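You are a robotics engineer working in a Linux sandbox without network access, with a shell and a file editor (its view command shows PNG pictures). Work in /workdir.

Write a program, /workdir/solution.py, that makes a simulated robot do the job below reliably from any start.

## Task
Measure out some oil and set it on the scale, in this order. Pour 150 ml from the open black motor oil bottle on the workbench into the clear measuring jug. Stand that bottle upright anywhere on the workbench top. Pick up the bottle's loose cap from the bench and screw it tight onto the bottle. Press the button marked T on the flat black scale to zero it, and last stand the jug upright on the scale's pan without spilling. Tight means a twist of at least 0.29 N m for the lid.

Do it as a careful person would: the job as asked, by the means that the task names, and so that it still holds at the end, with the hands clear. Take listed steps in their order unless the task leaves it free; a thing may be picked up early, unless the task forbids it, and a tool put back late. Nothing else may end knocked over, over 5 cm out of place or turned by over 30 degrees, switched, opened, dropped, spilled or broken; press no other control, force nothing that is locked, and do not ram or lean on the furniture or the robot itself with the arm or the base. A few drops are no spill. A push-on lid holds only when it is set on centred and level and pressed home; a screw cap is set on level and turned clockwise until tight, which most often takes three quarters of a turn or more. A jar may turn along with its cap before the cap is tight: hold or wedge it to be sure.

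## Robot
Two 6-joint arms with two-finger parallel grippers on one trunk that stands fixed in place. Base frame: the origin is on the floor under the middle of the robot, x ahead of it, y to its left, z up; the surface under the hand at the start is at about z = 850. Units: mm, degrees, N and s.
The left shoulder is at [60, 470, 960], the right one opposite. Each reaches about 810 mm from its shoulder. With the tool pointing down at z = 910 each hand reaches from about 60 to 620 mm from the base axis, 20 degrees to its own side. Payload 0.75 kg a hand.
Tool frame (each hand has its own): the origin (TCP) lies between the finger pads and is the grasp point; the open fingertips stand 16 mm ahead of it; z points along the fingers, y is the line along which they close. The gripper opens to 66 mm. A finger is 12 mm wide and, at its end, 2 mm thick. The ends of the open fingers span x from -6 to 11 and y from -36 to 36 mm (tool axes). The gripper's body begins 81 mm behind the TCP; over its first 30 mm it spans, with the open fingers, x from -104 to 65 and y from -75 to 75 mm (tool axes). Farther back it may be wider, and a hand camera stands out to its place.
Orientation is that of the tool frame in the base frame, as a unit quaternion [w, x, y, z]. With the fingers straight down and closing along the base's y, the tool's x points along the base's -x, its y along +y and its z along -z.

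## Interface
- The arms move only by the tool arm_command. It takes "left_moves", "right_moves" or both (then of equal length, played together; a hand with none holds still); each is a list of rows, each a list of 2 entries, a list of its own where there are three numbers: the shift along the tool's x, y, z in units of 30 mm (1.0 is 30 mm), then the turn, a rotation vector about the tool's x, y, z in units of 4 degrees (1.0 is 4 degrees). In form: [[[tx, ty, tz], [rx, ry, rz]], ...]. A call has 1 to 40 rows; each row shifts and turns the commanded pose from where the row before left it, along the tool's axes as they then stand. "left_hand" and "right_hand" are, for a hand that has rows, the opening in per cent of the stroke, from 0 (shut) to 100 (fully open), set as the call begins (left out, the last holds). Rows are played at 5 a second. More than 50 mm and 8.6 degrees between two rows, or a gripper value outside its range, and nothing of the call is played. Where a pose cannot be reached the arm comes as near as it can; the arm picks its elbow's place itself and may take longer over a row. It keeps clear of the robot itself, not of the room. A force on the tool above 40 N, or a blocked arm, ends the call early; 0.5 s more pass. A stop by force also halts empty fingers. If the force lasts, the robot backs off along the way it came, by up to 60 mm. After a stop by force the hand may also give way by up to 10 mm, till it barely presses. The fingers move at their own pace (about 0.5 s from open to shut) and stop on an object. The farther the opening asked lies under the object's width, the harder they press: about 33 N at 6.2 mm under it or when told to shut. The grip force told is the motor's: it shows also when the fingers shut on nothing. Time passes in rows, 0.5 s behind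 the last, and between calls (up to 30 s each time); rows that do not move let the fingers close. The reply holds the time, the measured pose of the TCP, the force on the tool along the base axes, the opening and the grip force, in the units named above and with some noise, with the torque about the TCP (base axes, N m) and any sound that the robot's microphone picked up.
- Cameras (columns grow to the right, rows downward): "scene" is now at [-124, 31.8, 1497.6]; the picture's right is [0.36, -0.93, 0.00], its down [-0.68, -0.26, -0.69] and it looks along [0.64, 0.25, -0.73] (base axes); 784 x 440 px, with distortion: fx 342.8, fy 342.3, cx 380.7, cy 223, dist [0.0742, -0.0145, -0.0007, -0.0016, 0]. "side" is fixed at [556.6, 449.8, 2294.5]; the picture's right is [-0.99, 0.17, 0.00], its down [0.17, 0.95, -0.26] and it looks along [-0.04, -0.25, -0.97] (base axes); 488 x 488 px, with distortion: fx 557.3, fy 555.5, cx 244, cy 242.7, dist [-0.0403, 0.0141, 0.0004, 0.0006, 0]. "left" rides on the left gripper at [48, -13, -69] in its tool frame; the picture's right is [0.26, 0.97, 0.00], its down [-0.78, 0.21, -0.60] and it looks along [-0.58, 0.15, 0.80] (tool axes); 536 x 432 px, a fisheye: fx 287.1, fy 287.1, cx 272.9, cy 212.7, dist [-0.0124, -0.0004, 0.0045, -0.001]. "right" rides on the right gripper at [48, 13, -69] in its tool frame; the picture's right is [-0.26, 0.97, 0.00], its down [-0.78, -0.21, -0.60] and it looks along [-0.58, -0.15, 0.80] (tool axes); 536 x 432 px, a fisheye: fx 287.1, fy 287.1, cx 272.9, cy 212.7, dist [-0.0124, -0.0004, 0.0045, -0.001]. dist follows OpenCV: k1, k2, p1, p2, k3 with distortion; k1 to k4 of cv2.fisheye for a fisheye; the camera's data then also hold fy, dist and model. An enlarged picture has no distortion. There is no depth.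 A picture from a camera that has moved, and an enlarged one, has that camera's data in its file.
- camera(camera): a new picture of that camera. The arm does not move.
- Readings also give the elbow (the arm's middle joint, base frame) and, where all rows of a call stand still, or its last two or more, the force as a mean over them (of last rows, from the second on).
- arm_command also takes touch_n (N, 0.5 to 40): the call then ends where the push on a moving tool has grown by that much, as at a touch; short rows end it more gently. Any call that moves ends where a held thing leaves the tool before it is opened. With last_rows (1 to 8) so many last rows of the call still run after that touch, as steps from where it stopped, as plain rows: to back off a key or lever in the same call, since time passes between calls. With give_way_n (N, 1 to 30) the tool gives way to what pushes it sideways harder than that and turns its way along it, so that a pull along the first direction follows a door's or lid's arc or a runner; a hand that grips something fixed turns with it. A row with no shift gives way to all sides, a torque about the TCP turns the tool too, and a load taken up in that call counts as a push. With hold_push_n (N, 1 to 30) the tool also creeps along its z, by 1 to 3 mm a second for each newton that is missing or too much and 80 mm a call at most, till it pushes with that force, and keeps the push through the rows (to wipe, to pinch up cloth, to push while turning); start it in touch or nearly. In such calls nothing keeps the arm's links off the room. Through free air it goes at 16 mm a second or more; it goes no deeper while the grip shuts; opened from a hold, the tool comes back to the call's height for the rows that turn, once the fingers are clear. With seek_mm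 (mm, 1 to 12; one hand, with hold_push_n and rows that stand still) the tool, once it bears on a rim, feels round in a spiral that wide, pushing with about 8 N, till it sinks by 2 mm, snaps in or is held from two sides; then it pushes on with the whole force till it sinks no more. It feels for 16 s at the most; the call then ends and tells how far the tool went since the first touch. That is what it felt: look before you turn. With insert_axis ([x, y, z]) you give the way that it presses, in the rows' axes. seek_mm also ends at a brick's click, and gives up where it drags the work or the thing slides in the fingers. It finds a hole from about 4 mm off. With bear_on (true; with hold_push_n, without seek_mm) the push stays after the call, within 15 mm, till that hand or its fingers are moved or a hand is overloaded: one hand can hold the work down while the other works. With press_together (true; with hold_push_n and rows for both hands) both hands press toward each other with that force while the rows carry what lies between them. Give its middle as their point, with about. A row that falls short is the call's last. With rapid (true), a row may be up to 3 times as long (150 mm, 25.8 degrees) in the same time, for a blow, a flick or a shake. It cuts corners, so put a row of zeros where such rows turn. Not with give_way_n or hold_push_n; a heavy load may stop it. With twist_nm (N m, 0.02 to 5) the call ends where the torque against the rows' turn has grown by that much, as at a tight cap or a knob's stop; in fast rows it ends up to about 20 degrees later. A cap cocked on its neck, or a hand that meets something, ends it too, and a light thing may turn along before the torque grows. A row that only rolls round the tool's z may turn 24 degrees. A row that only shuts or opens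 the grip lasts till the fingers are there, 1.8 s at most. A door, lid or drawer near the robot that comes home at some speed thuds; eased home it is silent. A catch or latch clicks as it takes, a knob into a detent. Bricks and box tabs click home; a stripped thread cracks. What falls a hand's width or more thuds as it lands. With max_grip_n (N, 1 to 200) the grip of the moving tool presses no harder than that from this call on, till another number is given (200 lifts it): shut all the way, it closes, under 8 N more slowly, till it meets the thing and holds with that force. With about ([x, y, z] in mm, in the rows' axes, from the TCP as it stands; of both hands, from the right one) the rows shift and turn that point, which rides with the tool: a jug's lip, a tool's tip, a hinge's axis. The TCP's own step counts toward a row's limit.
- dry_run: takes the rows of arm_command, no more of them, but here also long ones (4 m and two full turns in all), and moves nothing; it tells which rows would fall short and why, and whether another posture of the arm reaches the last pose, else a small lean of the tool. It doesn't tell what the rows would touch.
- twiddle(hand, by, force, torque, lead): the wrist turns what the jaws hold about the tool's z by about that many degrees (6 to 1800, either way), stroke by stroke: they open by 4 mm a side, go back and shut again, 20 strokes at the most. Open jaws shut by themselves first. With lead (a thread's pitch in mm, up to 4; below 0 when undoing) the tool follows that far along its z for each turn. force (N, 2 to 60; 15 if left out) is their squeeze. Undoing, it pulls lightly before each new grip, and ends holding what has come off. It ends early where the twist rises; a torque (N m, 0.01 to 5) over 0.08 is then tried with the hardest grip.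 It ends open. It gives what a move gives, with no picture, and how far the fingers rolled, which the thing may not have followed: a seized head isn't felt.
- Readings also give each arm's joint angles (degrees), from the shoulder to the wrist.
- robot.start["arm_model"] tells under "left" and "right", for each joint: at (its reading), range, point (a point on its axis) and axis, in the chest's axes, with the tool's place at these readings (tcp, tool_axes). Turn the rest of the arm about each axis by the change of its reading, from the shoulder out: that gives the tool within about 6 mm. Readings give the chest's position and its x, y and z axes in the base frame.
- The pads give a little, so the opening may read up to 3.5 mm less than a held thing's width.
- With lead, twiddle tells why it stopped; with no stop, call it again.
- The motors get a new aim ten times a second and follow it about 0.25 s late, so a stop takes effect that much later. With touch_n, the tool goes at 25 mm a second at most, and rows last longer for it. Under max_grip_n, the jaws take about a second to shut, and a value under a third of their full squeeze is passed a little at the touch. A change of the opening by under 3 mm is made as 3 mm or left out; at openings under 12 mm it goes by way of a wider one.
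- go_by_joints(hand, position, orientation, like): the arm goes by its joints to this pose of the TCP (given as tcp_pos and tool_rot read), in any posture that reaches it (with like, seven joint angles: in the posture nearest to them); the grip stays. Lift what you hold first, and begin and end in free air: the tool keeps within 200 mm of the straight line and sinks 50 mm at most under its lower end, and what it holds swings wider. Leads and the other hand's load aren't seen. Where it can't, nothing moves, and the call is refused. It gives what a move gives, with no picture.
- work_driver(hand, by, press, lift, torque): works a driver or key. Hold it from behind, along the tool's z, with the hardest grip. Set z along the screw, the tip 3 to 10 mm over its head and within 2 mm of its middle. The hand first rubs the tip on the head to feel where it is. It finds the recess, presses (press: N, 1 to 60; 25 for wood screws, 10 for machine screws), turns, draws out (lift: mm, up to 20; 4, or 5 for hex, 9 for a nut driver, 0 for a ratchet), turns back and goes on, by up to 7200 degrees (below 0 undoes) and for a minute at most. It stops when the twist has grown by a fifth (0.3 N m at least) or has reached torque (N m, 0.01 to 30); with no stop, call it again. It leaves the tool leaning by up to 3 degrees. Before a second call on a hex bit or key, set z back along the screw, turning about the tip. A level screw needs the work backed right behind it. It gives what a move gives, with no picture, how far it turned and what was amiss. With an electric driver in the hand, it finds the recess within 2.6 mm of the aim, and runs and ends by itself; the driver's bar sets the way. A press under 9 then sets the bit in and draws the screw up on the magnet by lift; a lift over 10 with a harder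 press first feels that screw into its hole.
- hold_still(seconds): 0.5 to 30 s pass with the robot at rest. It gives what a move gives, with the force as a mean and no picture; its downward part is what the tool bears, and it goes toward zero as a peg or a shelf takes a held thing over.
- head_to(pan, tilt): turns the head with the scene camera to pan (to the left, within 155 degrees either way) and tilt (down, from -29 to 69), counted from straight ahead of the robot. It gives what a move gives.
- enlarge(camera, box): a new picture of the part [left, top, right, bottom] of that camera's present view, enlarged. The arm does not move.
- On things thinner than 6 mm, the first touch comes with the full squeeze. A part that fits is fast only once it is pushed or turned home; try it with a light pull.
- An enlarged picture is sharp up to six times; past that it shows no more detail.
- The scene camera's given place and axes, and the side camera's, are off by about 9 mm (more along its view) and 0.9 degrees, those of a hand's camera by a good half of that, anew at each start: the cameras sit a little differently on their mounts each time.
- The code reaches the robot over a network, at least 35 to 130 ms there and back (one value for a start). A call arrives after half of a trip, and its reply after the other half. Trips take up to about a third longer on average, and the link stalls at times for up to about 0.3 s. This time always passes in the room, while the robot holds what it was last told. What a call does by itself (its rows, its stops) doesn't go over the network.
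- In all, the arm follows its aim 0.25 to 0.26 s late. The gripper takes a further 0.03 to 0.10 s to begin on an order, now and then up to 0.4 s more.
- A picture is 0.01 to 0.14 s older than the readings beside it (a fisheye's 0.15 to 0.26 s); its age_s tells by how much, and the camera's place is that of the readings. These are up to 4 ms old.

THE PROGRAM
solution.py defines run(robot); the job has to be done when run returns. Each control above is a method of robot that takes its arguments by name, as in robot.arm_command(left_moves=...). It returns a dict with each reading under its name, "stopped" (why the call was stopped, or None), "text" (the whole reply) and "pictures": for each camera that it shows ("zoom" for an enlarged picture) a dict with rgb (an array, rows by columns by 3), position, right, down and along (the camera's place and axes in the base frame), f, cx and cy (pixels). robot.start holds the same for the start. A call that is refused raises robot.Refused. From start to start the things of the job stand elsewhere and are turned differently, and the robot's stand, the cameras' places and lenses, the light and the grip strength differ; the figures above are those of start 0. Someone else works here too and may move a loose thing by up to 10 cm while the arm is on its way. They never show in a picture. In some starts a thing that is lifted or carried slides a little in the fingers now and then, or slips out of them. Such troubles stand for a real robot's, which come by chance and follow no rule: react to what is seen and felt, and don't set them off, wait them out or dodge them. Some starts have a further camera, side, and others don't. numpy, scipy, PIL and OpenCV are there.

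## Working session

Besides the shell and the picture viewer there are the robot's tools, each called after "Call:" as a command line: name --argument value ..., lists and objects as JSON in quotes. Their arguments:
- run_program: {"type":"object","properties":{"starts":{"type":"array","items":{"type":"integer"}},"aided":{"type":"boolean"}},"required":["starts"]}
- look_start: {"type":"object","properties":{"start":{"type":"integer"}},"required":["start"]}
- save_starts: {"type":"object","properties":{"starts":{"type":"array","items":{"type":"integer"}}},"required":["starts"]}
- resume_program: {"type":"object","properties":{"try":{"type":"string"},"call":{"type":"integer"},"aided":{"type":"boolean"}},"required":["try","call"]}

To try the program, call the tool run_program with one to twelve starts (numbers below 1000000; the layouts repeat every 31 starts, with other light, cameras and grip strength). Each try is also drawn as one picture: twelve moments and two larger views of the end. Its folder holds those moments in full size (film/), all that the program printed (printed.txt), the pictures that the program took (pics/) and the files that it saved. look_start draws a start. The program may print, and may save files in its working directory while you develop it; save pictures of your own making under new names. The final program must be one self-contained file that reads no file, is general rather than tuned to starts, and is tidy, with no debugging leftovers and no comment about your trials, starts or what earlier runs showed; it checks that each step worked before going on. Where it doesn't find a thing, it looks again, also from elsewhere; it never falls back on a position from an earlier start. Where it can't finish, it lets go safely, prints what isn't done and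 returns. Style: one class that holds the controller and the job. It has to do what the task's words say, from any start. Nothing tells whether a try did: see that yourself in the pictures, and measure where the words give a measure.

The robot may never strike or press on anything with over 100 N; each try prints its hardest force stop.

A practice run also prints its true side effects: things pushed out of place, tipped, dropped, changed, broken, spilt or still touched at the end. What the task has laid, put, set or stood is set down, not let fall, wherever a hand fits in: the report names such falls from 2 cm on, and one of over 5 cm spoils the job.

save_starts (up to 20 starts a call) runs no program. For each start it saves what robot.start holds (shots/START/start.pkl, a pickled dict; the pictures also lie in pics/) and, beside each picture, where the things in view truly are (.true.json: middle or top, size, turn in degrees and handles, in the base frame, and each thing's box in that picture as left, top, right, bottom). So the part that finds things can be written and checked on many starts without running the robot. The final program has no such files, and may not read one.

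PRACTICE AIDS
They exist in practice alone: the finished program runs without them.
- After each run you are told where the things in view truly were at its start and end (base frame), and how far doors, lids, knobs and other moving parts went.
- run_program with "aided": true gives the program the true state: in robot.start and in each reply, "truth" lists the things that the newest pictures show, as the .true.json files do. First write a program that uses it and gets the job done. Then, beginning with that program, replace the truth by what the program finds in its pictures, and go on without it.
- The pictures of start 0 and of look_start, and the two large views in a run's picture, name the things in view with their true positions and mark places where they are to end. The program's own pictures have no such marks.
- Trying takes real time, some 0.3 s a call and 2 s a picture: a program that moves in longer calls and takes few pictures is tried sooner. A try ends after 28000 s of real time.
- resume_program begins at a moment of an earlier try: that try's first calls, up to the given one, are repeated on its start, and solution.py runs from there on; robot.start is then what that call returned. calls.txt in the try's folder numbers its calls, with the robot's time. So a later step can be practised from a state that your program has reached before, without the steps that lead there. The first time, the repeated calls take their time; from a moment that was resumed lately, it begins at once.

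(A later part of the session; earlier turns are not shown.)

```bash
cd /workdir && cat src/50_control.py
```

```text
class OilJob:
    """The robot's controller and the job."""

    def __init__(self, robot):
        self.robot = robot
        self.state = dict(robot.start)
        self.arms = {hand: arm_of(robot.start, hand) for hand in HANDS}
        self.errors = {hand: np.zeros(17) for hand in HANDS}
        self.loads = {hand: np.zeros(6) for hand in HANDS}
        self.head_error = np.zeros(6)
        self.matched = []
        self.overview = self.tiles = self.grid = self.chart = self.chart_error = None
        self.strip, self.fixtures, self.things = None, [], {}
        self.held = {}
        self.empty_jug, self.poured = None, False

    # ------------------------------------------------------------ readings and moves

    def call(self, name, **arguments):
        reply = getattr(self.robot, name)(**arguments)
        self.state.update(reply)
        return reply

    def joints(self, hand):
        return np.array(self.state[hand + "_joint angles"], float)[JOINTS]

    def read_pose(self, hand):
        w, x, y, z = self.state[hand + "_tool_rot"]
        return (np.array(self.state[hand + "_tcp_pos"], float),
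                Rotation.from_quat([x, y, z, w]).as_matrix())

    def pose(self, hand):
        """Where the tool truly is."""
        return corrected(self.arms[hand], self.joints(hand), self.errors[hand],
                         self.read_pose(hand))

    def torques(self, hand):
        return joint_torques(self.arms[hand], self.joints(hand),
                             self.state[hand + "_contact_force"], self.state[hand + "_moment"])

    def aim(self, hand, pose, like):
        """The joint readings at which the tool truly has this pose."""
        arm, errors = self.arms[hand], self.errors[hand]
        joints = arm_joints(arm, relative(arm_foot(arm, errors), pose), like)
        if joints is None:
            raise RuntimeError(f"a pose is out of the {hand} arm's reach")
        return joints - errors[:6]

    def joint_path(self, hand, poses, speed, spin):
        """Joint readings, a row apart, from here through true poses at mm and degrees a second."""
        here = self.pose(hand)
        path = [self.aim(hand, here, self.joints(hand))]
        for pose in poses:
            distance, angle = gap(here, pose)
            count = int(max(1, np.ceil(5 * distance / speed), np.ceil(5 * angle / spin)))
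            for i in range(1, count + 1):
                path.append(self.aim(hand, blend(here, pose, i / count), path[-1]))
            here = pose

    def rows_for(self, hand, commands):
        """The rows that lead from the first of these commanded joint angles through the others."""
        rows, poses = [], [arm_chain(self.arms[hand], joints)[2:] for joints in commands]
        for before, after in zip(poses, poses[1:]):
            distance, angle = gap(before, after)
            stops = [blend(before, after, share)
                     for share in np.linspace(0, 1, int(max(distance / 48, angle / 8.3)) + 2)]
            rows += [[(shift / 30).tolist(), (turn_vector(axes) / 4).tolist()]
                     for shift, axes in map(relative, stops, stops[1:])]
        return rows

    def note_sliding(self, hand, travel):
        """Learn what the joints bear apart from friction, from those that have just slid."""
        friction = joint_friction(self.arms[hand], self.joints(hand))
        self.loads[hand] = np.where(np.abs(travel) > 0.8, self.torques(hand)
                                    + np.sign(travel) * friction, self.loads[hand])

    def play(self, hand, rows, **options):
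        """Play rows; returns why they were stopped, or None."""
        for first in range(0, len(rows), 40):
            reply = self.call("arm_command", **{hand + "_moves": rows[first:first + 40]}, **options)
            if "left the tool" in (reply["stopped"] or ""):
                raise RuntimeError(f"the {self.held.pop(hand, ['load'])[0]} slipped from the hand")
            if reply["stopped"]:
                return reply["stopped"]
        return None

    def move(self, hand, *poses, speed=120.0, spin=30.0, push=0.0):
        """Move through true poses, leading each joint by its friction and by a downward push."""
        arm, path = self.arms[hand], self.joint_path(hand, poses, speed, spin)
        torque, travel = self.torques(hand), np.zeros(6)
        friction = joint_friction(arm, path[0])
        load = np.clip(self.loads[hand], torque - friction, torque + friction)
        commands = [path[0] - GIVE * torque]
        for joints, step in zip(path[1:], np.diff(path, axis=0)):
            friction = joint_friction(arm, joints)
            torque = np.clip(torque - 20 * friction * step, load - friction, load + friction)
            travel = np.where(travel * step > 0, travel + step, step)
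            commands.append(joints - GIVE * torque)
        commands -= np.outer(np.linspace(0, push, len(path)),
                             GIVE * joint_torques(arm, path[-1], UP, 0 * UP))
        stopped = self.play(hand, self.rows_for(hand, commands))
        self.note_sliding(hand, travel * (np.abs(self.joints(hand) - path[-1]) < 0.6))
        return stopped

    def relax(self, hand):
        """Stop pressing on what the hand touches, and stay there."""
        self.play(hand, self.rows_for(hand, self.joints(hand) - GIVE * np.linspace(
            self.torques(hand), self.loads[hand], 4)))

    def settle(self, hand, pose, within):
        """Take up what the joints' friction has left of a move."""
        for _ in range(5):
            distance, angle = gap(self.pose(hand), pose)
            if (distance < within and angle < 0.5 * within) or self.move(hand, pose, speed=40.0):
                return

    def go(self, hand, *poses, within=2.5, **pace):
        """Move through free air and come to rest at the last pose."""
        stopped = self.move(hand, *poses, **pace)
        if stopped:
            raise RuntimeError(f"the {hand} arm was stopped on its way: {stopped}")
        self.settle(hand, poses[-1], within)

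    def set_joints(self, hand, joints):
        position, axes = arm_chain(self.arms[hand], joints)[2:]
        x, y, z, w = Rotation.from_matrix(axes).as_quat().tolist()
        before = self.joints(hand)
        reply = self.call("go_by_joints", hand=hand, position=position.tolist(),
                          orientation=[w, x, y, z], like=np.insert(joints, 2, 0.0).tolist())
        if reply["stopped"]:
            raise RuntimeError(f"the {hand} arm was stopped on its way: {reply['stopped']}")
        self.note_sliding(hand, self.joints(hand) - before)

    def swing(self, hand, pose):
        """Go to a pose by the joints, high over the bench, into the unflipped wrist posture."""
        joints = self.aim(hand, pose, None)
        try:
            self.set_joints(hand, joints)
        except self.robot.Refused:
            high = self.aim(hand, self.polar_pose(hand, 0, 400, SAFE_Z + 40, lean=40), None)
            self.set_joints(hand, np.r_[(joints[0] + self.joints(hand)[0]) / 2, high[1:]])
            self.set_joints(hand, joints)

    def grip(self, hand, opening, rows=4, **options):
        """Set the opening in mm; returns the opening that the fingers got to."""
        self.play(hand, [STILL] * rows, **{hand + "_hand": min(100.0, opening / 0.66)}, **options)
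        return self.state[hand + "_opening"]

    def polar_pose(self, hand, outward, radius, z, heading=0.0, lean=0.0, roll=0.0):
        """A pose given from the shoulder; angles count toward the arm's own side."""
        shoulder = self.arms[hand]["shoulder"]
        side = np.sign(shoulder[1])
        return (at_height(shoulder + level(side * outward) * radius, z),
                tool_axes(side * (outward + heading), lean, side * roll))

    def park(self, hand):
        self.swing(hand, self.polar_pose(hand, 35, 260, BENCH_Z + 350))

    # ------------------------------------------------------------ pictures

    def look(self):
        """A new overview from the head camera."""
        self.overview = camera_of(self.call("camera", camera="scene")["pictures"]["scene"])
        return shifted(self.overview, self.head_error)

    def enlarge_raw(self, pixel, half):
        rows, columns = self.overview["rgb"].shape[:2]
        wide = half * columns / rows
        u, v = np.clip(pixel[0], wide, columns - wide), np.clip(pixel[1], half, rows - half)
        box = [int(round(x)) for x in (u - wide, v - half, u + wide, v + half)]
        return camera_of(self.call("enlarge", camera="scene", box=box)["pictures"]["zoom"])

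    def enlarge(self, points, margin=10):
        """An enlarged picture from the head camera that holds these points."""
        uv = project(shifted(self.overview, self.head_error), np.reshape(points, (-1, 3)))
        low, high = uv.min(0), uv.max(0)
        rows, columns = self.overview["rgb"].shape[:2]
        half = max((high - low) * [rows / columns, 1]) / 2 + margin
        half = np.clip(half, rows / 12, rows / 2)
        return shifted(self.enlarge_raw((low + high) / 2, half), self.head_error)

    def hand_picture(self, hand):
        self.call("hold_still", seconds=0.5)
        return camera_of(self.call("camera", camera=hand)["pictures"][hand])

    def hand_view(self, hand, raw):
        return hand_camera(self.arms[hand], self.joints(hand), self.errors[hand], raw)

    # ------------------------------------------------------------ calibration

    def chart_bench(self):
        """Photograph the blue strip of the bench and keep the pattern of its paint."""
        coarse = level_grid((150, 800), (-700, 800), BENCH_Z, 5.0)
        image, seen = drape([self.look()], coarse)
        blue = blueness(blur(image, 1.0))
        paint = (blue > 0.4 * np.percentile(blue[seen], 90)) & seen
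        paint = cv2.morphologyEx(paint.astype(np.uint8), cv2.MORPH_OPEN, disc(13))
        if paint.sum() < 2000:
            raise RuntimeError("the workbench is not in view")
        middle = np.median(coarse[paint > 0][:, 0])
        self.tiles = [self.enlarge_raw(project(self.overview, [middle, y, BENCH_Z]), 66)
                      for y in (330, 100, -130, -360, -590, 560)]
        self.grid = level_grid((middle - 220, middle + 220), (-720, 720), BENCH_Z)
        self.draw_chart()

    def draw_chart(self):
        tiles = [shifted(tile, self.head_error) for tile in self.tiles]
        self.chart = paint_pattern(*drape(tiles, self.grid))[0]
        self.chart_error = self.head_error.copy()

    def match_picture(self, hand, raw):
        """Match a hand picture to the bench's chart and keep the matches for the calibration."""
        cam = self.hand_view(hand, raw)
        near = np.abs(self.grid[0, :, 1] - cam["p"][1]) < 520
        found = register(cam, self.grid[:, near], np.ascontiguousarray(self.chart[:, near]))
        if found is None:
            return False
        sights, targets = found
        head = shifted(self.overview, self.chart_error)
        self.matched.append({"hand": hand, "joints": self.joints(hand), "cam": raw,
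                             "sights": sights, "head": unit(targets - head["p"]) @ head["R"],
                             "weights": match_weights(cam, sights, targets)})
        return True

    def match_misfit(self, match, head_error, errors):
        head = shifted(self.overview, head_error)
        cam = hand_camera(self.arms[match["hand"]], match["joints"], errors, match["cam"])
        targets = meet_level(head["p"], match["head"] @ head["R"].T, BENCH_Z)
        return match["weights"] @ bench_misfit(cam, match["sights"], targets)

    def solve_calibration(self):
        """Fit the head camera's, the joints' and the mounts' errors to all matches."""
        arm_spread = [0.8, 0.8, 0.8, 2.5, 2, 2.5, 4, 4, 3, 0.3, 0.3, 5, 5, 6, 0.4, 0.4, 0.4]
        spread = np.r_[9, 9, 9, 0.7, 0.7, 0.7, arm_spread, arm_spread]
        place = {"left": np.s_[6:23], "right": np.s_[23:40]}

        def parts(x):
            return [self.match_misfit(m, x[:6], x[place[m["hand"]]]) for m in self.matched]

        x = np.r_[self.head_error, self.errors["left"], self.errors["right"]]
        while self.matched:
            x = least_squares(lambda x: np.concatenate(parts(x) + [x / spread]), x,
                              x_scale=spread, max_nfev=12).x
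            badness = [np.sqrt(np.mean(part ** 2)) for part in parts(x)]
            if max(badness) < 2.0:
                break
            del self.matched[int(np.argmax(badness))]
        self.head_error = x[:6]
        self.errors = {hand: x[place[hand]] for hand in HANDS}

    def calibrate(self):
        """Let both hand cameras see the bench from several postures, high above the things."""
        self.call("head_to", pan=6.0, tilt=47.0)
        for hand in HANDS:
            self.park(hand)
        self.chart_bench()
        postures = [(-35, 350, 0, 0, 0), (-35, 370, 0, 0, 85), (-30, 400, 0, 0, -85),
                    (-50, 470, -10, 25, 0), (-25, 330, -55, 35, 0), (-35, 520, 0, 80, 150),
                    (-5, 400, 0, 10, 140), (-45, 430, 35, 35, -120), (-15, 450, -35, 70, -140)]
        for hand in HANDS:
            for outward, radius, heading, lean, roll in postures:
                z = BENCH_Z + 290 + 0.7 * lean
                self.swing(hand, self.polar_pose(hand, outward, radius, z, heading, lean, roll))
                self.match_picture(hand, self.hand_picture(hand))
            self.park(hand)
        self.solve_calibration()
        for hand in HANDS:
            if sum(match["hand"] == hand for match in self.matched) < 4:
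                raise RuntimeError(f"the {hand} hand camera could not be matched to the bench")
        self.draw_chart()
```

```bash
cd /workdir && cat src/55_world.py src/57_plan.py
```

```text
    # ------------------------------------------------------------ the things on the bench

    def survey_bench(self):
        """Find the front and back of the blue strip, the clutter behind it and the vice."""
        cam = self.look()
        grid = level_grid((100, 850), (-450, 900), BENCH_Z, 3.0)
        image, seen = drape([cam], grid)
        blue = blueness(blur(image, 1.0))
        share = ((blue > 0.4 * np.percentile(blue[seen], 90)) & seen).mean(1)
        sums = np.r_[0, np.cumsum(share)]
        rows = np.arange(10, len(share) - 100)
        filled = (sums[rows + 100] - sums[rows]) / 100
        sudden = (sums[rows + 10] - 2 * sums[rows] + sums[rows - 10]) / 10
        back = float(grid[rows[np.argmax(filled + 0.3 * sudden)], 0, 0])
        self.strip = (back - 265, back)
        self.fixtures = [(standing([back, 0]), (15, 900, 2000, 0, 75, 0)),
                         (standing([back, 0]), (150, 900, 2000, 0, 450, 0))]
        red = (redness(image)[..., 0] > 0.2) & seen & (grid[..., 0] < back)
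        red = cv2.morphologyEx(red.astype(np.uint8), cv2.MORPH_OPEN, disc(3))
        count, labels, stats, _ = cv2.connectedComponentsWithStats(red)
        for label in range(1, count):
            if stats[label, cv2.CC_STAT_AREA] > 1000:
                spots = grid[labels == label]
                edge = spots[:, 1].min()
                far = spots[spots[:, 1] < edge + 25, 0].max()
                self.fixtures += [(standing([far, edge + 200]), (-170, 5, 200, 0, 22, 0)),
                                  (standing([far, edge + 200]), (-330, 5, 175, 0, 95, 0))]

    def zoom_on(self, name, pose, margin=10):
        """An enlarged picture of a thing, with the points of the arms and the bottle before it."""
        cam = self.enlarge(placed(pose, thing_points(name)), margin)
        parts = [self.swept(hand, [self.joints(hand) + self.errors[hand][:6]],
                            hand_points(self.state[hand + "_opening"])) for hand in HANDS]
        bottle = self.bottle_pose()
        if name != "bottle" and bottle is not None and np.ptp(
                [bottle[0][:2], pose[0][:2]], axis=0).max() > 20:
            parts.append(placed(bottle, thing_points("bottle")))
        blockers = np.concatenate(parts)
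        return dict(cam, blockers=blockers[in_view(cam, project(cam, blockers), -20)])

    def bottle_pose(self):
        for hand, (name, _) in self.held.items():
            if name == "bottle":
                return self.held_pose(hand)
        return self.things.get("bottle")

    def find_with_head(self, name):
        x_range = (self.strip[0] - 10, self.strip[1] + 40)
        guesses = search(self.look(), THINGS[name], x_range, (-600, 700), 5.0, 4)
        return [locate(name, self.zoom_on(name, guess), guess) for guess in guesses]

    def find_with_hand(self, name, hand, outward):
        self.swing(hand, self.polar_pose(hand, outward, 400, BENCH_Z + 290))
        cam = self.hand_view(hand, self.hand_picture(hand))
        self.park(hand)
        x_range, y = (self.strip[0] - 10, self.strip[1] + 40), cam["p"][1]
        guesses = search(cam, THINGS[name], x_range, (y - 250, y + 250), 4.0, 4)
        return [locate(name, cam, guess) for guess in guesses]

    def look_again(self, name):
        """Refit a thing from the head; None if it is not seen where it was."""
        known = self.things[name]
        pose, fit = refit(name, self.zoom_on(name, known), known)
        return pose if fit >= 0.9 and gap(pose, known)[0] < 9 else None

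    def find(self, name):
        """Find a thing: where it last was, else from the head, and failing that from the hands."""
        pose = self.look_again(name) if name in self.things else None
        looks = [lambda: self.find_with_head(name)] * 2
        looks += [lambda h=hand, o=outward: self.find_with_hand(name, h, o)
                  for hand in HANDS if hand not in self.held for outward in (-50, -20, 10)]
        while pose is None:
            if not looks:
                raise RuntimeError(f"the {name} was not found")
            best, fit = max(looks.pop(0)(), key=lambda entry: entry[1], default=(None, 0.0))
            pose = best if fit >= 1 else None
        self.things[name] = pose
        return pose

    def refresh(self, *names):
        """Bring the places of standing things up to date, as far as the head can see them."""
        for name in names:
            pose = self.look_again(name)
            if pose is None:
                pose, fit = max(self.find_with_head(name), key=lambda entry: entry[1])
                if fit < 1:
                    continue
            self.things[name] = pose

    def look_down_at(self, name, hand):
        """Make sure of a thing that a hand is over, and refit it from that hand if it can."""
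        from_head = self.look_again(name)
        known = from_head or self.things[name]
        pose, fit = refit(name, self.hand_view(hand, self.hand_picture(hand)), known)
        if fit < (0.8 if from_head else 1.15) or gap(pose, known)[0] > 7:
            pose = from_head
        if pose is None:
            raise RuntimeError(f"the {name} is no longer where it was")
        self.things[name] = pose
        return pose

    def room(self, points, ignore=()):
        """The least distance from these points to the bench, its fixtures and the things."""
        blocks = self.fixtures + [(pose, solid) for name, pose in self.things.items()
                                  if name not in ignore for solid in THINGS[name]["solids"]]
        gaps = [solid_distance(pose, solid, points).min() for pose, solid in blocks]
        return min(gaps + ([] if "bench" in ignore else [points[:, 2].min() - BENCH_Z]))

    # ------------------------------------------------------------ thinking moves through

    def follow(self, hand, poses, joints):
        """The joint angles along straight moves through poses, or None where they break off."""
        arm, path = self.arms[hand], [joints]
        here = arm_chain(arm, joints)[2:]
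        for pose in poses:
            distance, angle = gap(here, pose)
            count = int(max(distance / 25, angle / 8)) + 1
            for i in range(1, count + 1):
                joints = arm_joints(arm, blend(here, pose, i / count), path[-1])
                if joints is None or np.abs(joints - path[-1]).max() > 45:
                    return None
                path.append(joints)
            here = pose

    def ease(self, hand, path):
        """How well joint angles keep from their ends and from a straight wrist; 1 is enough."""
        if path is None:
            return -9.0
        low, high = self.arms[hand]["range"].T
        return float(min((path - low).min() / 10, (high - path).min() / 10,
                         (np.abs(path[:, 4]).min() - 8) / 10, (160 - path[:, 2].max()) / 10,
                         (path[:, 2].min() - 15) / 15))

    def swept(self, hand, path, tool_points):
        """Points of the forearm and of what rides on the tool, along joint angles."""
        parts = []
        for joints in path:
            elbow, wrist, *tool = arm_chain(self.arms[hand], joints)
            side = unit(np.cross(wrist - elbow, UP))
            under = unit(np.cross(wrist - elbow, side))
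            parts += [placed(tool, tool_points)]
            parts += [np.linspace(elbow, wrist, 16) + 38 * v for v in (side, -side, under, -under)]
        return np.concatenate(parts)

    def rate(self, hand, path, tool_points, ignore=()):
        """Rate a path by its joints and its distance from things; 1 is enough."""
        ease = self.ease(hand, path)
        if ease < 0.5:
            return ease
        return min(ease, self.room(self.swept(hand, path, tool_points), ignore) / 15)

    def rate_sight(self, path):
        """Rate how well the pouring arm keeps out of the head's view of the oil; 1 is enough."""
        eye = self.overview["p"]
        oil = meet_level(eye, self.things["jug"][0] + 15 * UP - eye, BENCH_Z)
        hidden = meet_level(eye, self.swept("left", path, HAND_WITH_BOTTLE) - eye, BENCH_Z)
        return (np.linalg.norm(hidden - oil, axis=1).min() - 55) / 15

    def pour_ways(self):
        """The ways to tip the bottle over the jug, rated and with the best first."""
        rated = []
        for lift in (0, 55, 125):
            for heading in (-40, -25, -55, -10, -70):
                way = self.things["jug"][0], heading, lift
                poses = [compose(pour_pose(way, tilt), SIDE_GRASP) for tilt in (0, 30, 55, 80, 110)]
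                joints = arm_joints(self.arms["left"], poses[0])
                if joints is not None and joints[4] < 0:
                    path = self.follow("left", poses, joints)
                    rating = self.rate("left", path, HAND_WITH_BOTTLE, ["bottle"])
                    if rating > 0:
                        rated.append((min(rating, self.rate_sight(path[len(path) // 2:])), way))
        return sorted(rated, key=lambda entry: -min(entry[0], 1.0))

    def choose_way(self, ways, joints):
        """The best of the ways for a bottle that is held at these joint angles, with its rating."""
        best = -9.0, None
        for rating, way in ways:
            if min(rating, 1.0) > max(best[0], 0.3):
                start = compose(pour_pose(way, 0), SIDE_GRASP)
                place, axes = arm_chain(self.arms["left"], joints)[2:]
                path = self.follow("left", [(at_height(place, start[0][2]), axes), start], joints)
                rating = min(rating, self.rate("left", path, HAND_WITH_BOTTLE, ["bottle"]))
                if rating > best[0] and path is not None and path[-1, 4] < 0:
                    best = rating, way
        return best

    def rate_side_grasp(self, bottle, ways):
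        """Rate taking a bottle that stands like this from the side and pouring from it."""
        grasp = compose(bottle, SIDE_GRASP)
        joints = arm_joints(self.arms["left"], raised(grasp, 170))
        if joints is None or abs(joints[3]) > 50 or joints[4] > 0:
            return -9.0
        down = self.follow("left", [grasp, raised(grasp, 40)], joints)
        rating = self.rate("left", down, OPEN_HAND, ["bottle"])
        return rating if rating < 0.5 else min(rating, self.choose_way(ways, down[-1])[0])

    def rate_place(self, bottle, ignore=()):
        """Rate a place for the bottle by the room that it leaves and by the reach to its mouth."""
        points = placed(bottle, thing_points("bottle"))
        reach = np.linalg.norm((bottle[0] - self.arms["left"]["shoulder"])[:2])
        to_cap = np.linalg.norm((points - self.things["cap"][0])[:, :2], axis=1).min()
        return min(self.room(points, ["bottle", "bench", *ignore]) / 25, (490 - reach) / 20,
                   9.0 if "cap" in ignore else to_cap / 70,
                   (points[:, 0].min() - self.strip[0]) / 10)

    def rate_hold(self, bottle, ignore=()):
        """Rate a place for capping, where the right hand has to hold the bottle from the side."""
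        rating = self.rate_place(bottle, ignore)
        grasp = compose(bottle, HOLD_GRASP)
        joints = arm_joints(self.arms["right"], raised(grasp, 135))
        if joints is None or rating < 0.5:
            return min(rating, 0.0)
        path = self.follow("right", [grasp], joints)
        return min(rating, self.rate("right", path, OPEN_HAND, ["bottle", "cap", *ignore]))

    def place_for_capping(self):
        """The best pose of the bottle for capping, with the fewest things in the way of it."""
        left, right = (self.arms[hand]["shoulder"] for hand in HANDS)
        spots = [left + level(angle) * reach for reach in (440, 455, 468, 415, 390)
                 for angle in range(-66, -24, 2)]
        poses = [standing(spot, bearing(spot - right) + askew)
                 for askew in (0, 15, -15, 30, -30, 45) for spot in spots]
        best = 0.5, None
        for ignore in ([], ["jug"], ["cap"], ["jug", "cap"]):
            ratings = [min(self.rate_hold(pose, ignore), 1.4) for pose in poses]
            if max(ratings) > best[0] + 0.1:
                best = max(ratings), poses[int(np.argmax(np.round(ratings, 1)))]
            if best[0] >= 0.9:
                break
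        return best[1]

    def place_for_bottle(self, ways):
        """A pose from which the bottle can be poured and in which it can be capped."""
        shoulder = self.arms["left"]["shoulder"]
        poses = [standing(shoulder + level(angle) * reach, angle + askew)
                 for askew in (0, -12, 12) for reach in (440, 420, 460, 400)
                 for angle in range(-70, 25, 3)]
        rated = sorted([(min(self.rate_place(pose), 1.5), pose) for pose in poses],
                       key=lambda entry: -round(entry[0], 1))
        best = 0.4, None
        for rating, pose in rated:
            if min(rating, 0.95) > best[0]:
                best = max(best, (min(rating, self.rate_side_grasp(pose, ways)), pose),
                           key=lambda entry: entry[0])
        return best[1]

    def radial(self, hand, pose):
        """The heading from a shoulder to a standing thing, in that thing's axes."""
        return bearing(pose[0] - self.arms[hand]["shoulder"]) - heading_of(pose)

    def way_down(self, hand, pose, ignore=(), tool_points=OPEN_HAND):
        """The best way down to a pose from above all things: rating, top pose and end joints."""
        arm, best = self.arms[hand], (-9.0, None, None)
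        inward = unit(at_height(arm["shoulder"] - pose[0], 0))
        for back in (0, 40, 80, 120, 170):
            top = at_height(pose[0] + back * inward, max(SAFE_Z, pose[0][2])), pose[1]
            joints = arm_joints(arm, top)
            path = None if joints is None else self.follow(hand, [pose], joints)
            rating = self.rate(hand, path, tool_points, ignore)
            if rating > best[0] + 0.1:
                best = rating, top, path[-1]
            if rating >= 1.2:
                break
        return best

    def choose_grasp(self, name, options, clear):
        """The first good one, or else the best, of options made of a hand, a grasp and a goal."""
        start, best = self.things[name], (0.6, None)
        for hand, grasp, goal in options:
            stops = [(start, 0)] + ([] if goal is None else [(start, 35), (goal, 20), (goal, 0)])
            poses = [raised(compose(pose, grasp), z) for pose, z in stops + [(stops[-1][0], clear)]]
            over = raised(poses[0], clear)
            joints = arm_joints(self.arms[hand], over)
            if joints is None:
                continue
            rating = self.rate(hand, self.follow(hand, poses, joints), OPEN_HAND,
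                               [name, "bench", "scale"])
            if rating > best[0]:
                rating = min(rating, self.way_down(hand, over, [name])[0])
                best = max(best, (rating, (hand, grasp, goal)), key=lambda entry: entry[0])
            if best[0] >= 1.2:
                break
        return best[1]

    def carry_path(self, name, start, goal, lifts):
        """Poses that take a standing thing to a goal as low as the things between them allow."""
        best = -np.inf, None
        across = np.cross(UP, unit(goal[0] - start[0] + 1e-6))
        for lift, aside in itertools.product(lifts, (0, 50, -50, 100, -100)):
            middle = blend(start, goal, 0.5)
            top = max(start[0][2], goal[0][2]) + lift
            poses = [(at_height(place, top), axes) for place, axes in
                     (start, (middle[0] + aside * across, middle[1]), goal)]
            stops = [blend(a, b, share) for a, b in zip(poses, poses[1:])
                     for share in np.linspace(0, 1, 8)]
            rooms = [self.room(placed(pose, thing_points(name)), [name, "bench"]) for pose in stops]
            spare = min(rooms) - min(18.0, rooms[0] - 2, rooms[-1] - 2)
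            best = max(best, (spare, poses), key=lambda entry: entry[0])
            if spare >= 0:
                break
        return best[1]

    def free_spots(self, name, radius):
        """Places on the blue strip with this much room round them, the nearest to a thing first."""
        spots = level_grid((self.strip[0] + 35, self.strip[1] - 40), (-560, 650), BENCH_Z, 30.0)
        spots = [spot for spot in spots.reshape(-1, 3)
                 if self.room(spot + UP * np.c_[[15, 80, 140]], [name, "bench"]) > radius]
        return sorted(spots, key=lambda spot: np.linalg.norm(spot - self.things[name][0]))
```

```bash
cd /workdir && cat src/60_handling.py src/70_pour.py
```

```text
    # ------------------------------------------------------------ taking and setting down

    def come_down(self, hand, pose, ignore=()):
        """Swing over a pose, high above the things, and go down to it."""
        rating, top, _ = self.way_down(hand, pose, ignore)
        if rating < 0.3:
            raise RuntimeError(f"the {hand} hand has no free way down")
        self.swing(hand, top)
        self.go(hand, pose, within=3.0)

    def rise(self, hand):
        """Go straight up as far as the arm can, and on to a height above all things."""
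        pose, joints = self.pose(hand), self.joints(hand)
        least = min(0.6, self.ease(hand, joints[None]) - 0.1)
        for clear in np.arange(SAFE_Z - pose[0][2], 10, -15):
            if self.ease(hand, self.follow(hand, [raised(pose, clear)], joints)) > least:
                self.move(hand, raised(pose, min(clear, 25)), speed=40.0)
                self.move(hand, raised(pose, clear), speed=80.0)
                break
        top = self.way_down(hand, self.pose(hand))[1]
        if top is not None and self.pose(hand)[0][2] < SAFE_Z - 15:
            self.move(hand, top)

    def descend(self, hand, goal, heights):
        """Come down on a pose in corrected stretches; the soft arm stays back where it is met."""
        for height in heights:
            stop = raised(goal, height)
            self.move(hand, stop, speed=40.0)
            if (1.5 if height == 0 else 3.5) < gap(self.pose(hand), stop)[0] < 9:
                self.move(hand, stop, speed=40.0)
            if gap(self.pose(hand), stop)[0] > 6:
                raise RuntimeError(f"something is in the {hand} hand's way")

    def close_on(self, name, hand, width):
        """Shut the fingers on a standing thing that is this wide between them."""
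        if abs(self.grip(hand, 0, 6) - width) > (5.0 if width > 10 else 4.0):
            raise RuntimeError(f"the fingers did not close on the {name} as they should")
        if width < 10 and self.state[hand + "_opening"] < 0.3:
            raise RuntimeError(f"the fingers missed the {name}")
        self.held[hand] = name, relative(self.pose(hand), self.things[name])

    def take(self, name, hand, grasp, opening, width, clear):
        """Grip a standing thing from above, after a look at it from close by."""
        self.grip(hand, opening, 1)
        self.come_down(hand, raised(compose(self.things[name], grasp), clear), [name])
        at = compose(self.look_down_at(name, hand), grasp)
        self.go(hand, raised(at, clear - 18), speed=50.0, within=1.5)
        self.descend(hand, at, np.linspace(clear - 18, 0, 4)[1:])
        self.close_on(name, hand, width)

    def held_pose(self, hand):
        return compose(self.pose(hand), self.held[hand][1])

    def holding_at(self, hand, pose):
        """The tool's pose that gives the held thing this pose."""
        return compose(pose, inverse(self.held[hand][1]))

    def check_held(self, hand):
        """See from the head how the held thing has slid or swivelled between the pads."""
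        (name, lie), tool = self.held[hand], self.pose(hand)
        cam = self.zoom_on(name, self.held_pose(hand))
        edges = THINGS[name]["edges"] @ lie[1].T
        edges[:, 0] += lie[0]
        guesses = [raised(tool, -drop) for drop in (0, 7, 14)]
        guesses += [nudged(tool, np.array([0, 0, 0, 0, angle, 0])) for angle in (-7, 7)]
        fits = [fit_outline(cam, dict(THINGS[name], edges=edges), guess, [4, 1.5, 4, 1.5, 3, 1.5])
                for guess in guesses]
        pose, share = max(fits, key=lambda fit: fit[1] + 0.04 * (fit is fits[0]))
        if share < 0.7 * THINGS[name]["enough"]:
            raise RuntimeError(f"the {name} is not seen in the hand")
        self.held[hand] = name, relative(tool, compose(pose, lie))

    def set_down(self, hand, goal):
        """Lower the held thing, which hangs just over its goal, till it stands, and let go."""
        name = self.held[hand][0]
        for _ in range(3):
            if name != "cap":
                self.check_held(hand)
            self.go(hand, self.holding_at(hand, raised(goal, 8)), speed=25.0)
            for depth in (4, 8, 12):
                self.move(hand, self.holding_at(hand, raised(goal, -depth)), speed=12.0)
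                height = self.held_pose(hand)[0][2] - goal[0][2]
                if height > 3.5 - depth:
                    break
            if height < 6:
                break
        else:
            raise RuntimeError(f"the {name} could not be set down")
        self.things[name] = standing(self.held_pose(hand)[0], heading_of(goal), goal[0][2])
        self.relax(hand)
        self.let_go(hand)

    def let_go(self, hand):
        self.grip(hand, 30 if self.state[hand + "_opening"] < 10 else 66)
        self.held.pop(hand, None)

    def carry(self, hand, goal, lifts):
        """Lift the held thing and take it upright to just over its goal."""
        name = self.held[hand][0]
        poses = self.carry_path(name, self.things[name], goal, lifts)
        self.go(hand, self.holding_at(hand, poses[0]), speed=40.0, within=4.0)
        if name != "cap":
            self.check_held(hand)
        self.go(hand, *[self.holding_at(hand, pose) for pose in poses], speed=70.0, spin=20.0,
                within=4.0)

    def put_back(self, hand):
        """Stand the held thing where it was taken from, or near there if that place is taken."""
        name = self.held[hand][0]
        self.refresh(*[other for other in THINGS if other != name])
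        home = self.things[name]
        if self.room(placed(home, thing_points(name)), [name, "bench"]) < 3:
            home = standing(next(iter(self.free_spots(name, 75)), home[0]), heading_of(home))
        low = self.holding_at(hand, raised(home, 20))
        if name == "cap":
            self.rise(hand)
            self.come_down(hand, low, [name])
        else:
            self.go(hand, raised(low, max(self.held_pose(hand)[0][2] - home[0][2] - 20, 0)), low,
                    speed=70.0, spin=20.0, within=4.0)
        self.set_down(hand, home)

    def shift(self, name, options, opening, width):
        """Take a thing to a handier place on the bench, by the best of these options."""
        choice = self.choose_grasp(name, options, 50)
        if choice is None:
            raise RuntimeError(f"the {name} is out of reach")
        hand, grasp, goal = choice
        self.take(name, hand, grasp, opening, width, 50)
        self.carry(hand, goal, (20, 42, 110, 170))
        self.set_down(hand, goal)
        self.rise(hand)
        self.park(hand)
        self.find(name)

    def bottle_options(self, goal):
        """Hands, grips on the neck and goals for standing the bottle either way round at a goal."""
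        bottle = self.things["bottle"]
        goals = sorted([goal, standing(goal[0], heading_of(goal) + 180)],
                       key=lambda end: gap(bottle, end)[1])
        return [(hand, grasp, end) for hand in HANDS
                for grasp in neck_grasps(self.radial(hand, bottle)) for end in goals]

    def jug_options(self, place):
        """Hands, pinches and goals for taking the jug to a place, turning it with the arm."""
        jug, options = self.things["jug"], []
        for hand in HANDS:
            swing = self.radial(hand, (place, jug[1])) - self.radial(hand, jug)
            goal = standing(place, heading_of(jug) + swing, place[2])
            options += [(hand, grasp, goal) for grasp in rim_grasps(self.radial(hand, jug))]
        return sorted(options, key=lambda option: round(option[1][1][2, 2], 1))

    def cap_options(self, avoid):
        """Hands, grips and goals that take the cap away from a pose and into easy reach."""
        cap, shoulder = self.things["cap"], self.arms["left"]["shoulder"]
        goals = [standing(spot) for spot in self.free_spots("cap", 50)
                 if 300 < np.linalg.norm((spot - shoulder)[:2]) < 480
                 and np.linalg.norm(spot - avoid[0]) > 170]
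        roomy = (goal for goal in goals if any(
            self.room(placed(compose(goal, grasp), OPEN_HAND), ["cap", "bench"]) > 25
            for grasp in cap_grasps(self.radial("left", goal))))
        for goal in itertools.islice(roomy, 8):
            for hand in HANDS:
                for grasp in cap_grasps(self.radial(hand, cap), (30, 0, 45)):
                    yield hand, grasp, goal

    def options_aside(self):
        """Hands, pinches and goals for standing the jug beyond the scale."""
        beyond = self.things["scale"][0][1] - 195
        spots = [spot for spot in self.free_spots("jug", 105)
                 if spot[1] < beyond and spot[0] > self.strip[0] + 75]
        return [option for spot in spots[:3] for option in self.jug_options(spot)]

    # ------------------------------------------------------------ pouring

    def ready_bottle(self, ways):
        """Have the bottle stand where it can be taken from the side, and later be capped."""
        bottle = self.things["bottle"]
        for place in (bottle, standing(bottle[0], heading_of(bottle) + 180)):
            if min(self.rate_place(place), self.rate_side_grasp(place, ways)) >= 0.8:
                break
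        else:
            place = self.place_for_bottle(ways)
            if place is None:
                raise RuntimeError("there is no free place to work with the bottle")
            self.shift("bottle", self.bottle_options(place), 66, 2 * MOUTH_RADIUS)
        if gap(self.things["bottle"], place)[1] > 90:
            self.things["bottle"] = compose(self.things["bottle"], standing([0, 0], 180, 0))

    def take_bottle(self):
        """Come down over the bottle with level fingers, grip its flat sides and lift it."""
        bottle = self.things["bottle"]
        self.grip("left", 66, 1)
        self.swing("left", (bottle[0] + UP * 295, tool_axes(heading_of(bottle), 10)))
        grasp = compose(self.look_down_at("bottle", "left"), SIDE_GRASP)
        self.swing("left", raised(grasp, 185))
        self.go("left", raised(grasp, 140), speed=60.0)
        if self.look_again("bottle") is None:
            raise RuntimeError("the bottle is no longer where it was")
        self.descend("left", grasp, (110, 90, 70, 50, 25, 0))
        self.close_on("bottle", "left", 57.0)
        self.go("left", raised(self.pose("left"), 35), speed=40.0, within=5.0)
        self.check_held("left")

    def tip_bottle(self, way, *tilts):
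        self.go("left", *[self.holding_at("left", pour_pose(way, tilt)) for tilt in tilts],
                speed=60.0, spin=12.0, within=4.0)

    def roll_bottle(self, angle):
        """Tip the bottle on or back by the wrist's last joint alone."""
        count = int(abs(angle) / 6.5) + 1
        if self.play("left", [[[0.0, 0.0, 0.0], [0.0, 0.0, angle / count / 4]]] * count):
            raise RuntimeError("the bottle met something over the jug")

    def read_jug(self):
        """The ml of oil in the jug, from a new picture."""
        jug, thing = self.things["jug"], THINGS["jug"]
        cam = self.zoom_on("jug", jug, 6)
        pose, share = fit_outline(cam, thing, jug, [3, 3, 0, 0, 0, 0], (3, 1.2))
        if share < 0.6 * thing["enough"] or gap(pose, jug)[0] > 4:
            raise RuntimeError("the jug is no longer under the bottle")
        tints = jug_tints(cam, jug[0])
        self.empty_jug = self.empty_jug or tints
        return oil_volume(tints, self.empty_jug)

    def let_flow(self, way, volume):
        """Tip on in steps that keep the flow gentle, till the jug is about to have enough."""
        begun, rate, aimed = volume, 0.0, 0.0
        while volume + 1.2 * rate < OIL_ML:
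            tilt, then = tilt_of(self.held_pose("left")), self.state["time_s"]
            if tilt > 118:
                raise RuntimeError("the bottle holds too little oil")
            wanted = np.clip((OIL_ML - volume) / 6, 3.0, 13.0)
            step = 0.4 * (np.sqrt(wanted) - np.sqrt(rate)) + 0.02 * rate
            if volume < begun + 3 and wanted > 6:
                self.move("left", self.holding_at("left", pour_pose(way, tilt + 1.5 * step)))
                aimed = tilt
            elif tilt > aimed + 12:
                self.move("left", self.holding_at("left", pour_pose(way, tilt + step)))
                aimed = tilt
            else:
                self.roll_bottle(step)
            before, volume = volume, self.read_jug()
            rate = max(0.3 * rate + 0.7 * (volume - before) / (self.state["time_s"] - then), 0.0)

    def measure_out(self, way):
        """Pour, read the jug at rest, and top it up if it is short."""
        volume = self.read_jug()
        self.tip_bottle(way, 64)
        back = 0.0
        while volume < OIL_ML - 7:
            self.roll_bottle(back)
            try:
                self.let_flow(way, volume)
            finally:
                self.roll_bottle(-12.0 * ("left" in self.held))
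            self.call("hold_still", seconds=3.0)
            volume, back = self.read_jug(), 11.0
        return volume

    def pour_oil(self):
        if self.poured:
            return
        for name in THINGS:
            self.find(name)
        ways = self.pour_ways()
        self.ready_bottle(ways)
        self.take_bottle()
        self.refresh("jug")
        way = self.choose_way(self.pour_ways(), self.joints("left"))[1]
        if way is None:
            raise RuntimeError("the bottle cannot be brought over the jug")
        start, here = self.holding_at("left", pour_pose(way, 0)), self.pose("left")
        self.go("left", (at_height(here[0], start[0][2]), here[1]), start, speed=70.0, spin=20.0,
                within=5.0)
        self.check_held("left")
        self.tip_bottle(way, 30, 55)
        try:
            self.check_held("left")
            print(f"Poured about {self.measure_out(way):.0f} ml.")
            self.poured = True
        finally:
            if "left" in self.held:
                self.tip_bottle(way, 55, 30, 0)

    def stand_bottle(self):
        if "left" in self.held:
            self.put_back("left")
        self.rise("left")
        self.park("left")
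        self.find("bottle")
```

```bash
cd /workdir && cat src/75_cap.py src/80_scale.py src/90_job.py src/45_oil.py
```

```text
    # ------------------------------------------------------------ capping

    def cap_on_neck(self):
        """The cap's height over the bottle's foot, if the head sees it on the neck, else None."""
        guess = raised(standing(self.things["bottle"][0]), CAP_TIGHT_Z + 1)
        cam, thing = self.zoom_on("cap", guess), THINGS["cap"]
        fits = [fit_outline(cam, thing, raised(guess, z), [1, 1, 8, 0, 0, 0]) for z in (0, 8, 16)]
        pose, share = max(fits, key=lambda fit: fit[1])
        return pose[0][2] - BENCH_Z if share > 0.8 * thing["enough"] else None

    def take_cap(self):
        """Grip the cap from straight above, after bringing it within easy reach if need be."""
        for _ in range(2):
            grasps = cap_grasps(self.radial("left", self.find("cap")))
            choice = self.choose_grasp("cap", itertools.product(["left"], grasps, [None]), 55)
            if choice is not None:
                self.take("cap", "left", choice[1], 62, CAP_WIDTH, 55)
                self.rise("left")
                return
            self.shift("cap", self.cap_options(), 62, CAP_WIDTH)
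        raise RuntimeError("the cap cannot be gripped from above")

    def over_neck(self, height):
        """The tool at this height over the bottle, with its wrist wound up for a long turn."""
        place = self.things["bottle"][0]
        return place + UP * height, tool_axes(bearing(place - self.arms["left"]["shoulder"]), 0, -160)

    def seat_cap(self):
        """Set the held cap level and centred on the neck."""
        self.come_down("left", self.over_neck(275), ["bottle"])
        cam = self.hand_view("left", self.hand_picture("left"))
        cap, share = fit_outline(cam, THINGS["cap"], self.held_pose("left"), [3, 3, 3, 2, 2, 0])
        if share < 0.7 * THINGS["cap"]["enough"]:
            raise RuntimeError("the cap is not seen in the hand")
        self.held["left"] = "cap", relative(self.pose("left"), cap)
        self.look_down_at("bottle", "left")

        def tool_at(height):
            place, axes = self.over_neck(height)
            return place - axes @ self.held["left"][1][0], axes

        self.go("left", tool_at(MOUTH_Z + 12), speed=30.0, within=1.5)
        self.go("left", tool_at(MOUTH_Z + 5), speed=30.0, within=1.0)
        for height in (MOUTH_Z - 1, MOUTH_Z - 7, MOUTH_Z - 13):
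            self.move("left", tool_at(height), speed=20.0)
        if self.held_pose("left")[0][2] - BENCH_Z > MOUTH_Z - 6:
            raise RuntimeError("the cap did not go over the neck")
        del self.held["left"]

    def regrip_cap(self, height):
        """Take the cap that sits on the neck anew, with the wrist wound up."""
        self.grip("left", 66, 1)
        self.come_down("left", self.over_neck(275), ["bottle"])
        self.look_down_at("bottle", "left")
        self.descend("left", self.over_neck(height + 18), (25, 12, 0))
        if abs(self.grip("left", 0, 6) - CAP_WIDTH) > 5:
            raise RuntimeError("the fingers did not close on the cap as they should")

    def screw_cap(self):
        """Turn the cap on as far as the wrist goes, pushing so that the bottle stays put."""
        room = self.joints("left")[5] - self.arms["left"]["range"][5, 0] - 6
        stopped = self.play("left", [[[0.0, 0.0, 0.0], [0.0, 0.0, room / 160]]] * 40,
                            hold_push_n=22, twist_nm=0.42)
        twist = self.state["left_moment"][2]
        self.let_go("left")
        self.rise("left")
        self.park("left")
        return bool(stopped) or twist > 0.45

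    def cap_bottle(self):
        self.find("bottle")
        if self.cap_on_neck() is None:
            self.take_cap()
            self.seat_cap()
        else:
            self.regrip_cap(self.cap_on_neck())
        for _ in range(4):
            tight = self.screw_cap()
            self.find("bottle")
            height = self.cap_on_neck()
            if height is None:
                raise RuntimeError("the cap is not on the bottle")
            if tight and height < CAP_TIGHT_Z + 3:
                return
            self.regrip_cap(height)
        raise RuntimeError("the cap does not get tight")

    # ------------------------------------------------------------ the scale

    def zero_scale(self):
        """Press the T button with the tips of the shut fingers."""
        scale = self.find("scale")
        self.refresh("jug")
        options = [(hand, (BUTTON - axes @ FINGERTIP, axes), None) for hand in HANDS[::-1]
                   for lean in (0, 20, 35) for aside in (0, -30, 30, -60, 60, -90, 90)
                   for axes in [tool_axes(self.radial(hand, scale) + aside, lean)]]
        choice = self.choose_grasp("scale", options, 60)
        if choice is None:
            raise RuntimeError("the scale's button is out of reach")
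        hand, press, _ = choice
        self.grip(hand, 0, 1)
        self.come_down(hand, raised(compose(scale, press), 60), ["scale"])
        press = compose(self.look_down_at("scale", hand), press)
        self.go(hand, raised(press, 25), speed=40.0, within=1.5)
        self.go(hand, raised(press, 9), speed=25.0, within=1.5)
        for depth in (5, 6, 7, 8):
            self.move(hand, raised(press, -depth), speed=12.0)
            if "click" in self.state["text"]:
                break
        else:
            raise RuntimeError("the scale's button did not click")
        self.rise(hand)
        self.park(hand)

    def jug_on_pan(self):
        guess = standing(placed(self.things["scale"], PAN), 0, BENCH_Z + PAN_Z)
        pose, fit = locate("jug", self.zoom_on("jug", guess, 20), guess, 25.0)
        return fit > 0.85 and gap(pose, guess)[0] < 22

    def weigh_jug(self):
        """Pinch the jug's wall and stand the jug in the middle of the pan."""
        place = placed(self.find("scale"), PAN)
        self.find("jug")
        choice = self.choose_grasp("jug", self.jug_options(place), 50)
        if choice is None:
            raise RuntimeError("the jug is out of reach")
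        hand, grasp, goal = choice
        self.take("jug", hand, grasp, 38, 1.5, 50)
        self.carry(hand, goal, (16, 40, 80))
        self.set_down(hand, goal)
        self.rise(hand)
        self.park(hand)
        if not self.jug_on_pan():
            raise RuntimeError("the jug is not seen on the pan")

    # ------------------------------------------------------------ the job

    def prepare(self):
        self.calibrate()
        self.survey_bench()

    def clear_hand(self, hand):
        """Set down what a hand holds, and take the hand out of the work."""
        if hand in self.held:
            try:
                self.put_back(hand)
            except (RuntimeError, self.robot.Refused):
                if hand in self.held:
                    drop = self.held_pose(hand)[0][2] - BENCH_Z + 3
                    self.move(hand, raised(self.pose(hand), -drop), speed=25.0)
                    self.relax(hand)
        self.let_go(hand)
        self.rise(hand)
        self.park(hand)

    def attempt(self, step, tries=5):
        """Do a step; after a mishap clear the hands, look again and begin the step anew."""
        for _ in range(tries):
            try:
                step()
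                return True
            except (RuntimeError, self.robot.Refused) as mishap:
                print(f"Mishap: {mishap}.")
            for hand in HANDS:
                try:
                    self.clear_hand(hand)
                except (RuntimeError, self.robot.Refused) as mishap:
                    print(f"Mishap: {mishap}.")
        return False

    def work(self):
        steps = [(self.prepare, "find the bench"), (self.pour_oil, "pour the oil"),
                 (self.stand_bottle, "stand the bottle"), (self.cap_bottle, "screw the cap on"),
                 (self.zero_scale, "zero the scale"), (self.weigh_jug, "stand the jug on the scale")]
        for number, (step, _) in enumerate(steps):
            if not self.attempt(step):
                print("Not done: " + ", ".join(words for _, words in steps[number:]) + ".")
                return
        print("The job is done.")


def run(robot):
    OilJob(robot).work()


# ---------------------------------------------------------------- the oil in the jug

OIL_ML = 150.0
JUG_FLOOR, JUG_BORE, JUG_FLARE = 4.5, 47.1, 0.0718


def yellowness(cam, points):
    colour = np.log(sample(cam["rgb"].astype(np.float32), project(cam, points)) + 8.0)
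    return (colour[..., 0] + colour[..., 1]) / 2 - colour[..., 2]


def jug_tints(cam, jug):
    """How yellow the jug's floor is, and its far wall at each tenth of a mm of height."""
    floor = jug + UP * JUG_FLOOR + (level(np.arange(0, 360, 6))
                                    * 42 * np.sqrt(np.linspace(0.02, 1, 20))[:, None, None])
    heights = np.arange(0, 60, 0.1)[:, None, None]
    wall = (jug + UP * heights + (JUG_BORE + JUG_FLARE * heights)
            * level(bearing(jug - cam["p"]) + np.arange(-50, 50)))
    return yellowness(cam, floor), yellowness(cam, wall)


def jug_volume(height):
    """The ml that the jug holds up to this height over its foot."""
    top, bottom = JUG_BORE + JUG_FLARE * height, JUG_BORE + JUG_FLARE * JUG_FLOOR
    return np.pi * (top ** 3 - bottom ** 3) / (3000 * JUG_FLARE)


def oil_volume(tints, empty):
    """The ml in the jug, by how far up its far wall it is yellower than when it was empty."""
    wet = np.mean(tints[0] - empty[0] > 0.12)
    if wet < 0.4:
        return 20.0 * wet
    profile = np.sort(tints[1] - empty[1], axis=1)[:, 20:80].mean(1)
    below, above = (np.convolve(profile, kernel, "valid") for kernel in
                    (np.r_[np.zeros(20), np.ones(20)], np.r_[np.ones(20), np.zeros(20)]))
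    return max(float(jug_volume(0.1 * (np.argmax(below - 1.3 * above) + 19.5))), 20.0 * wet)
```

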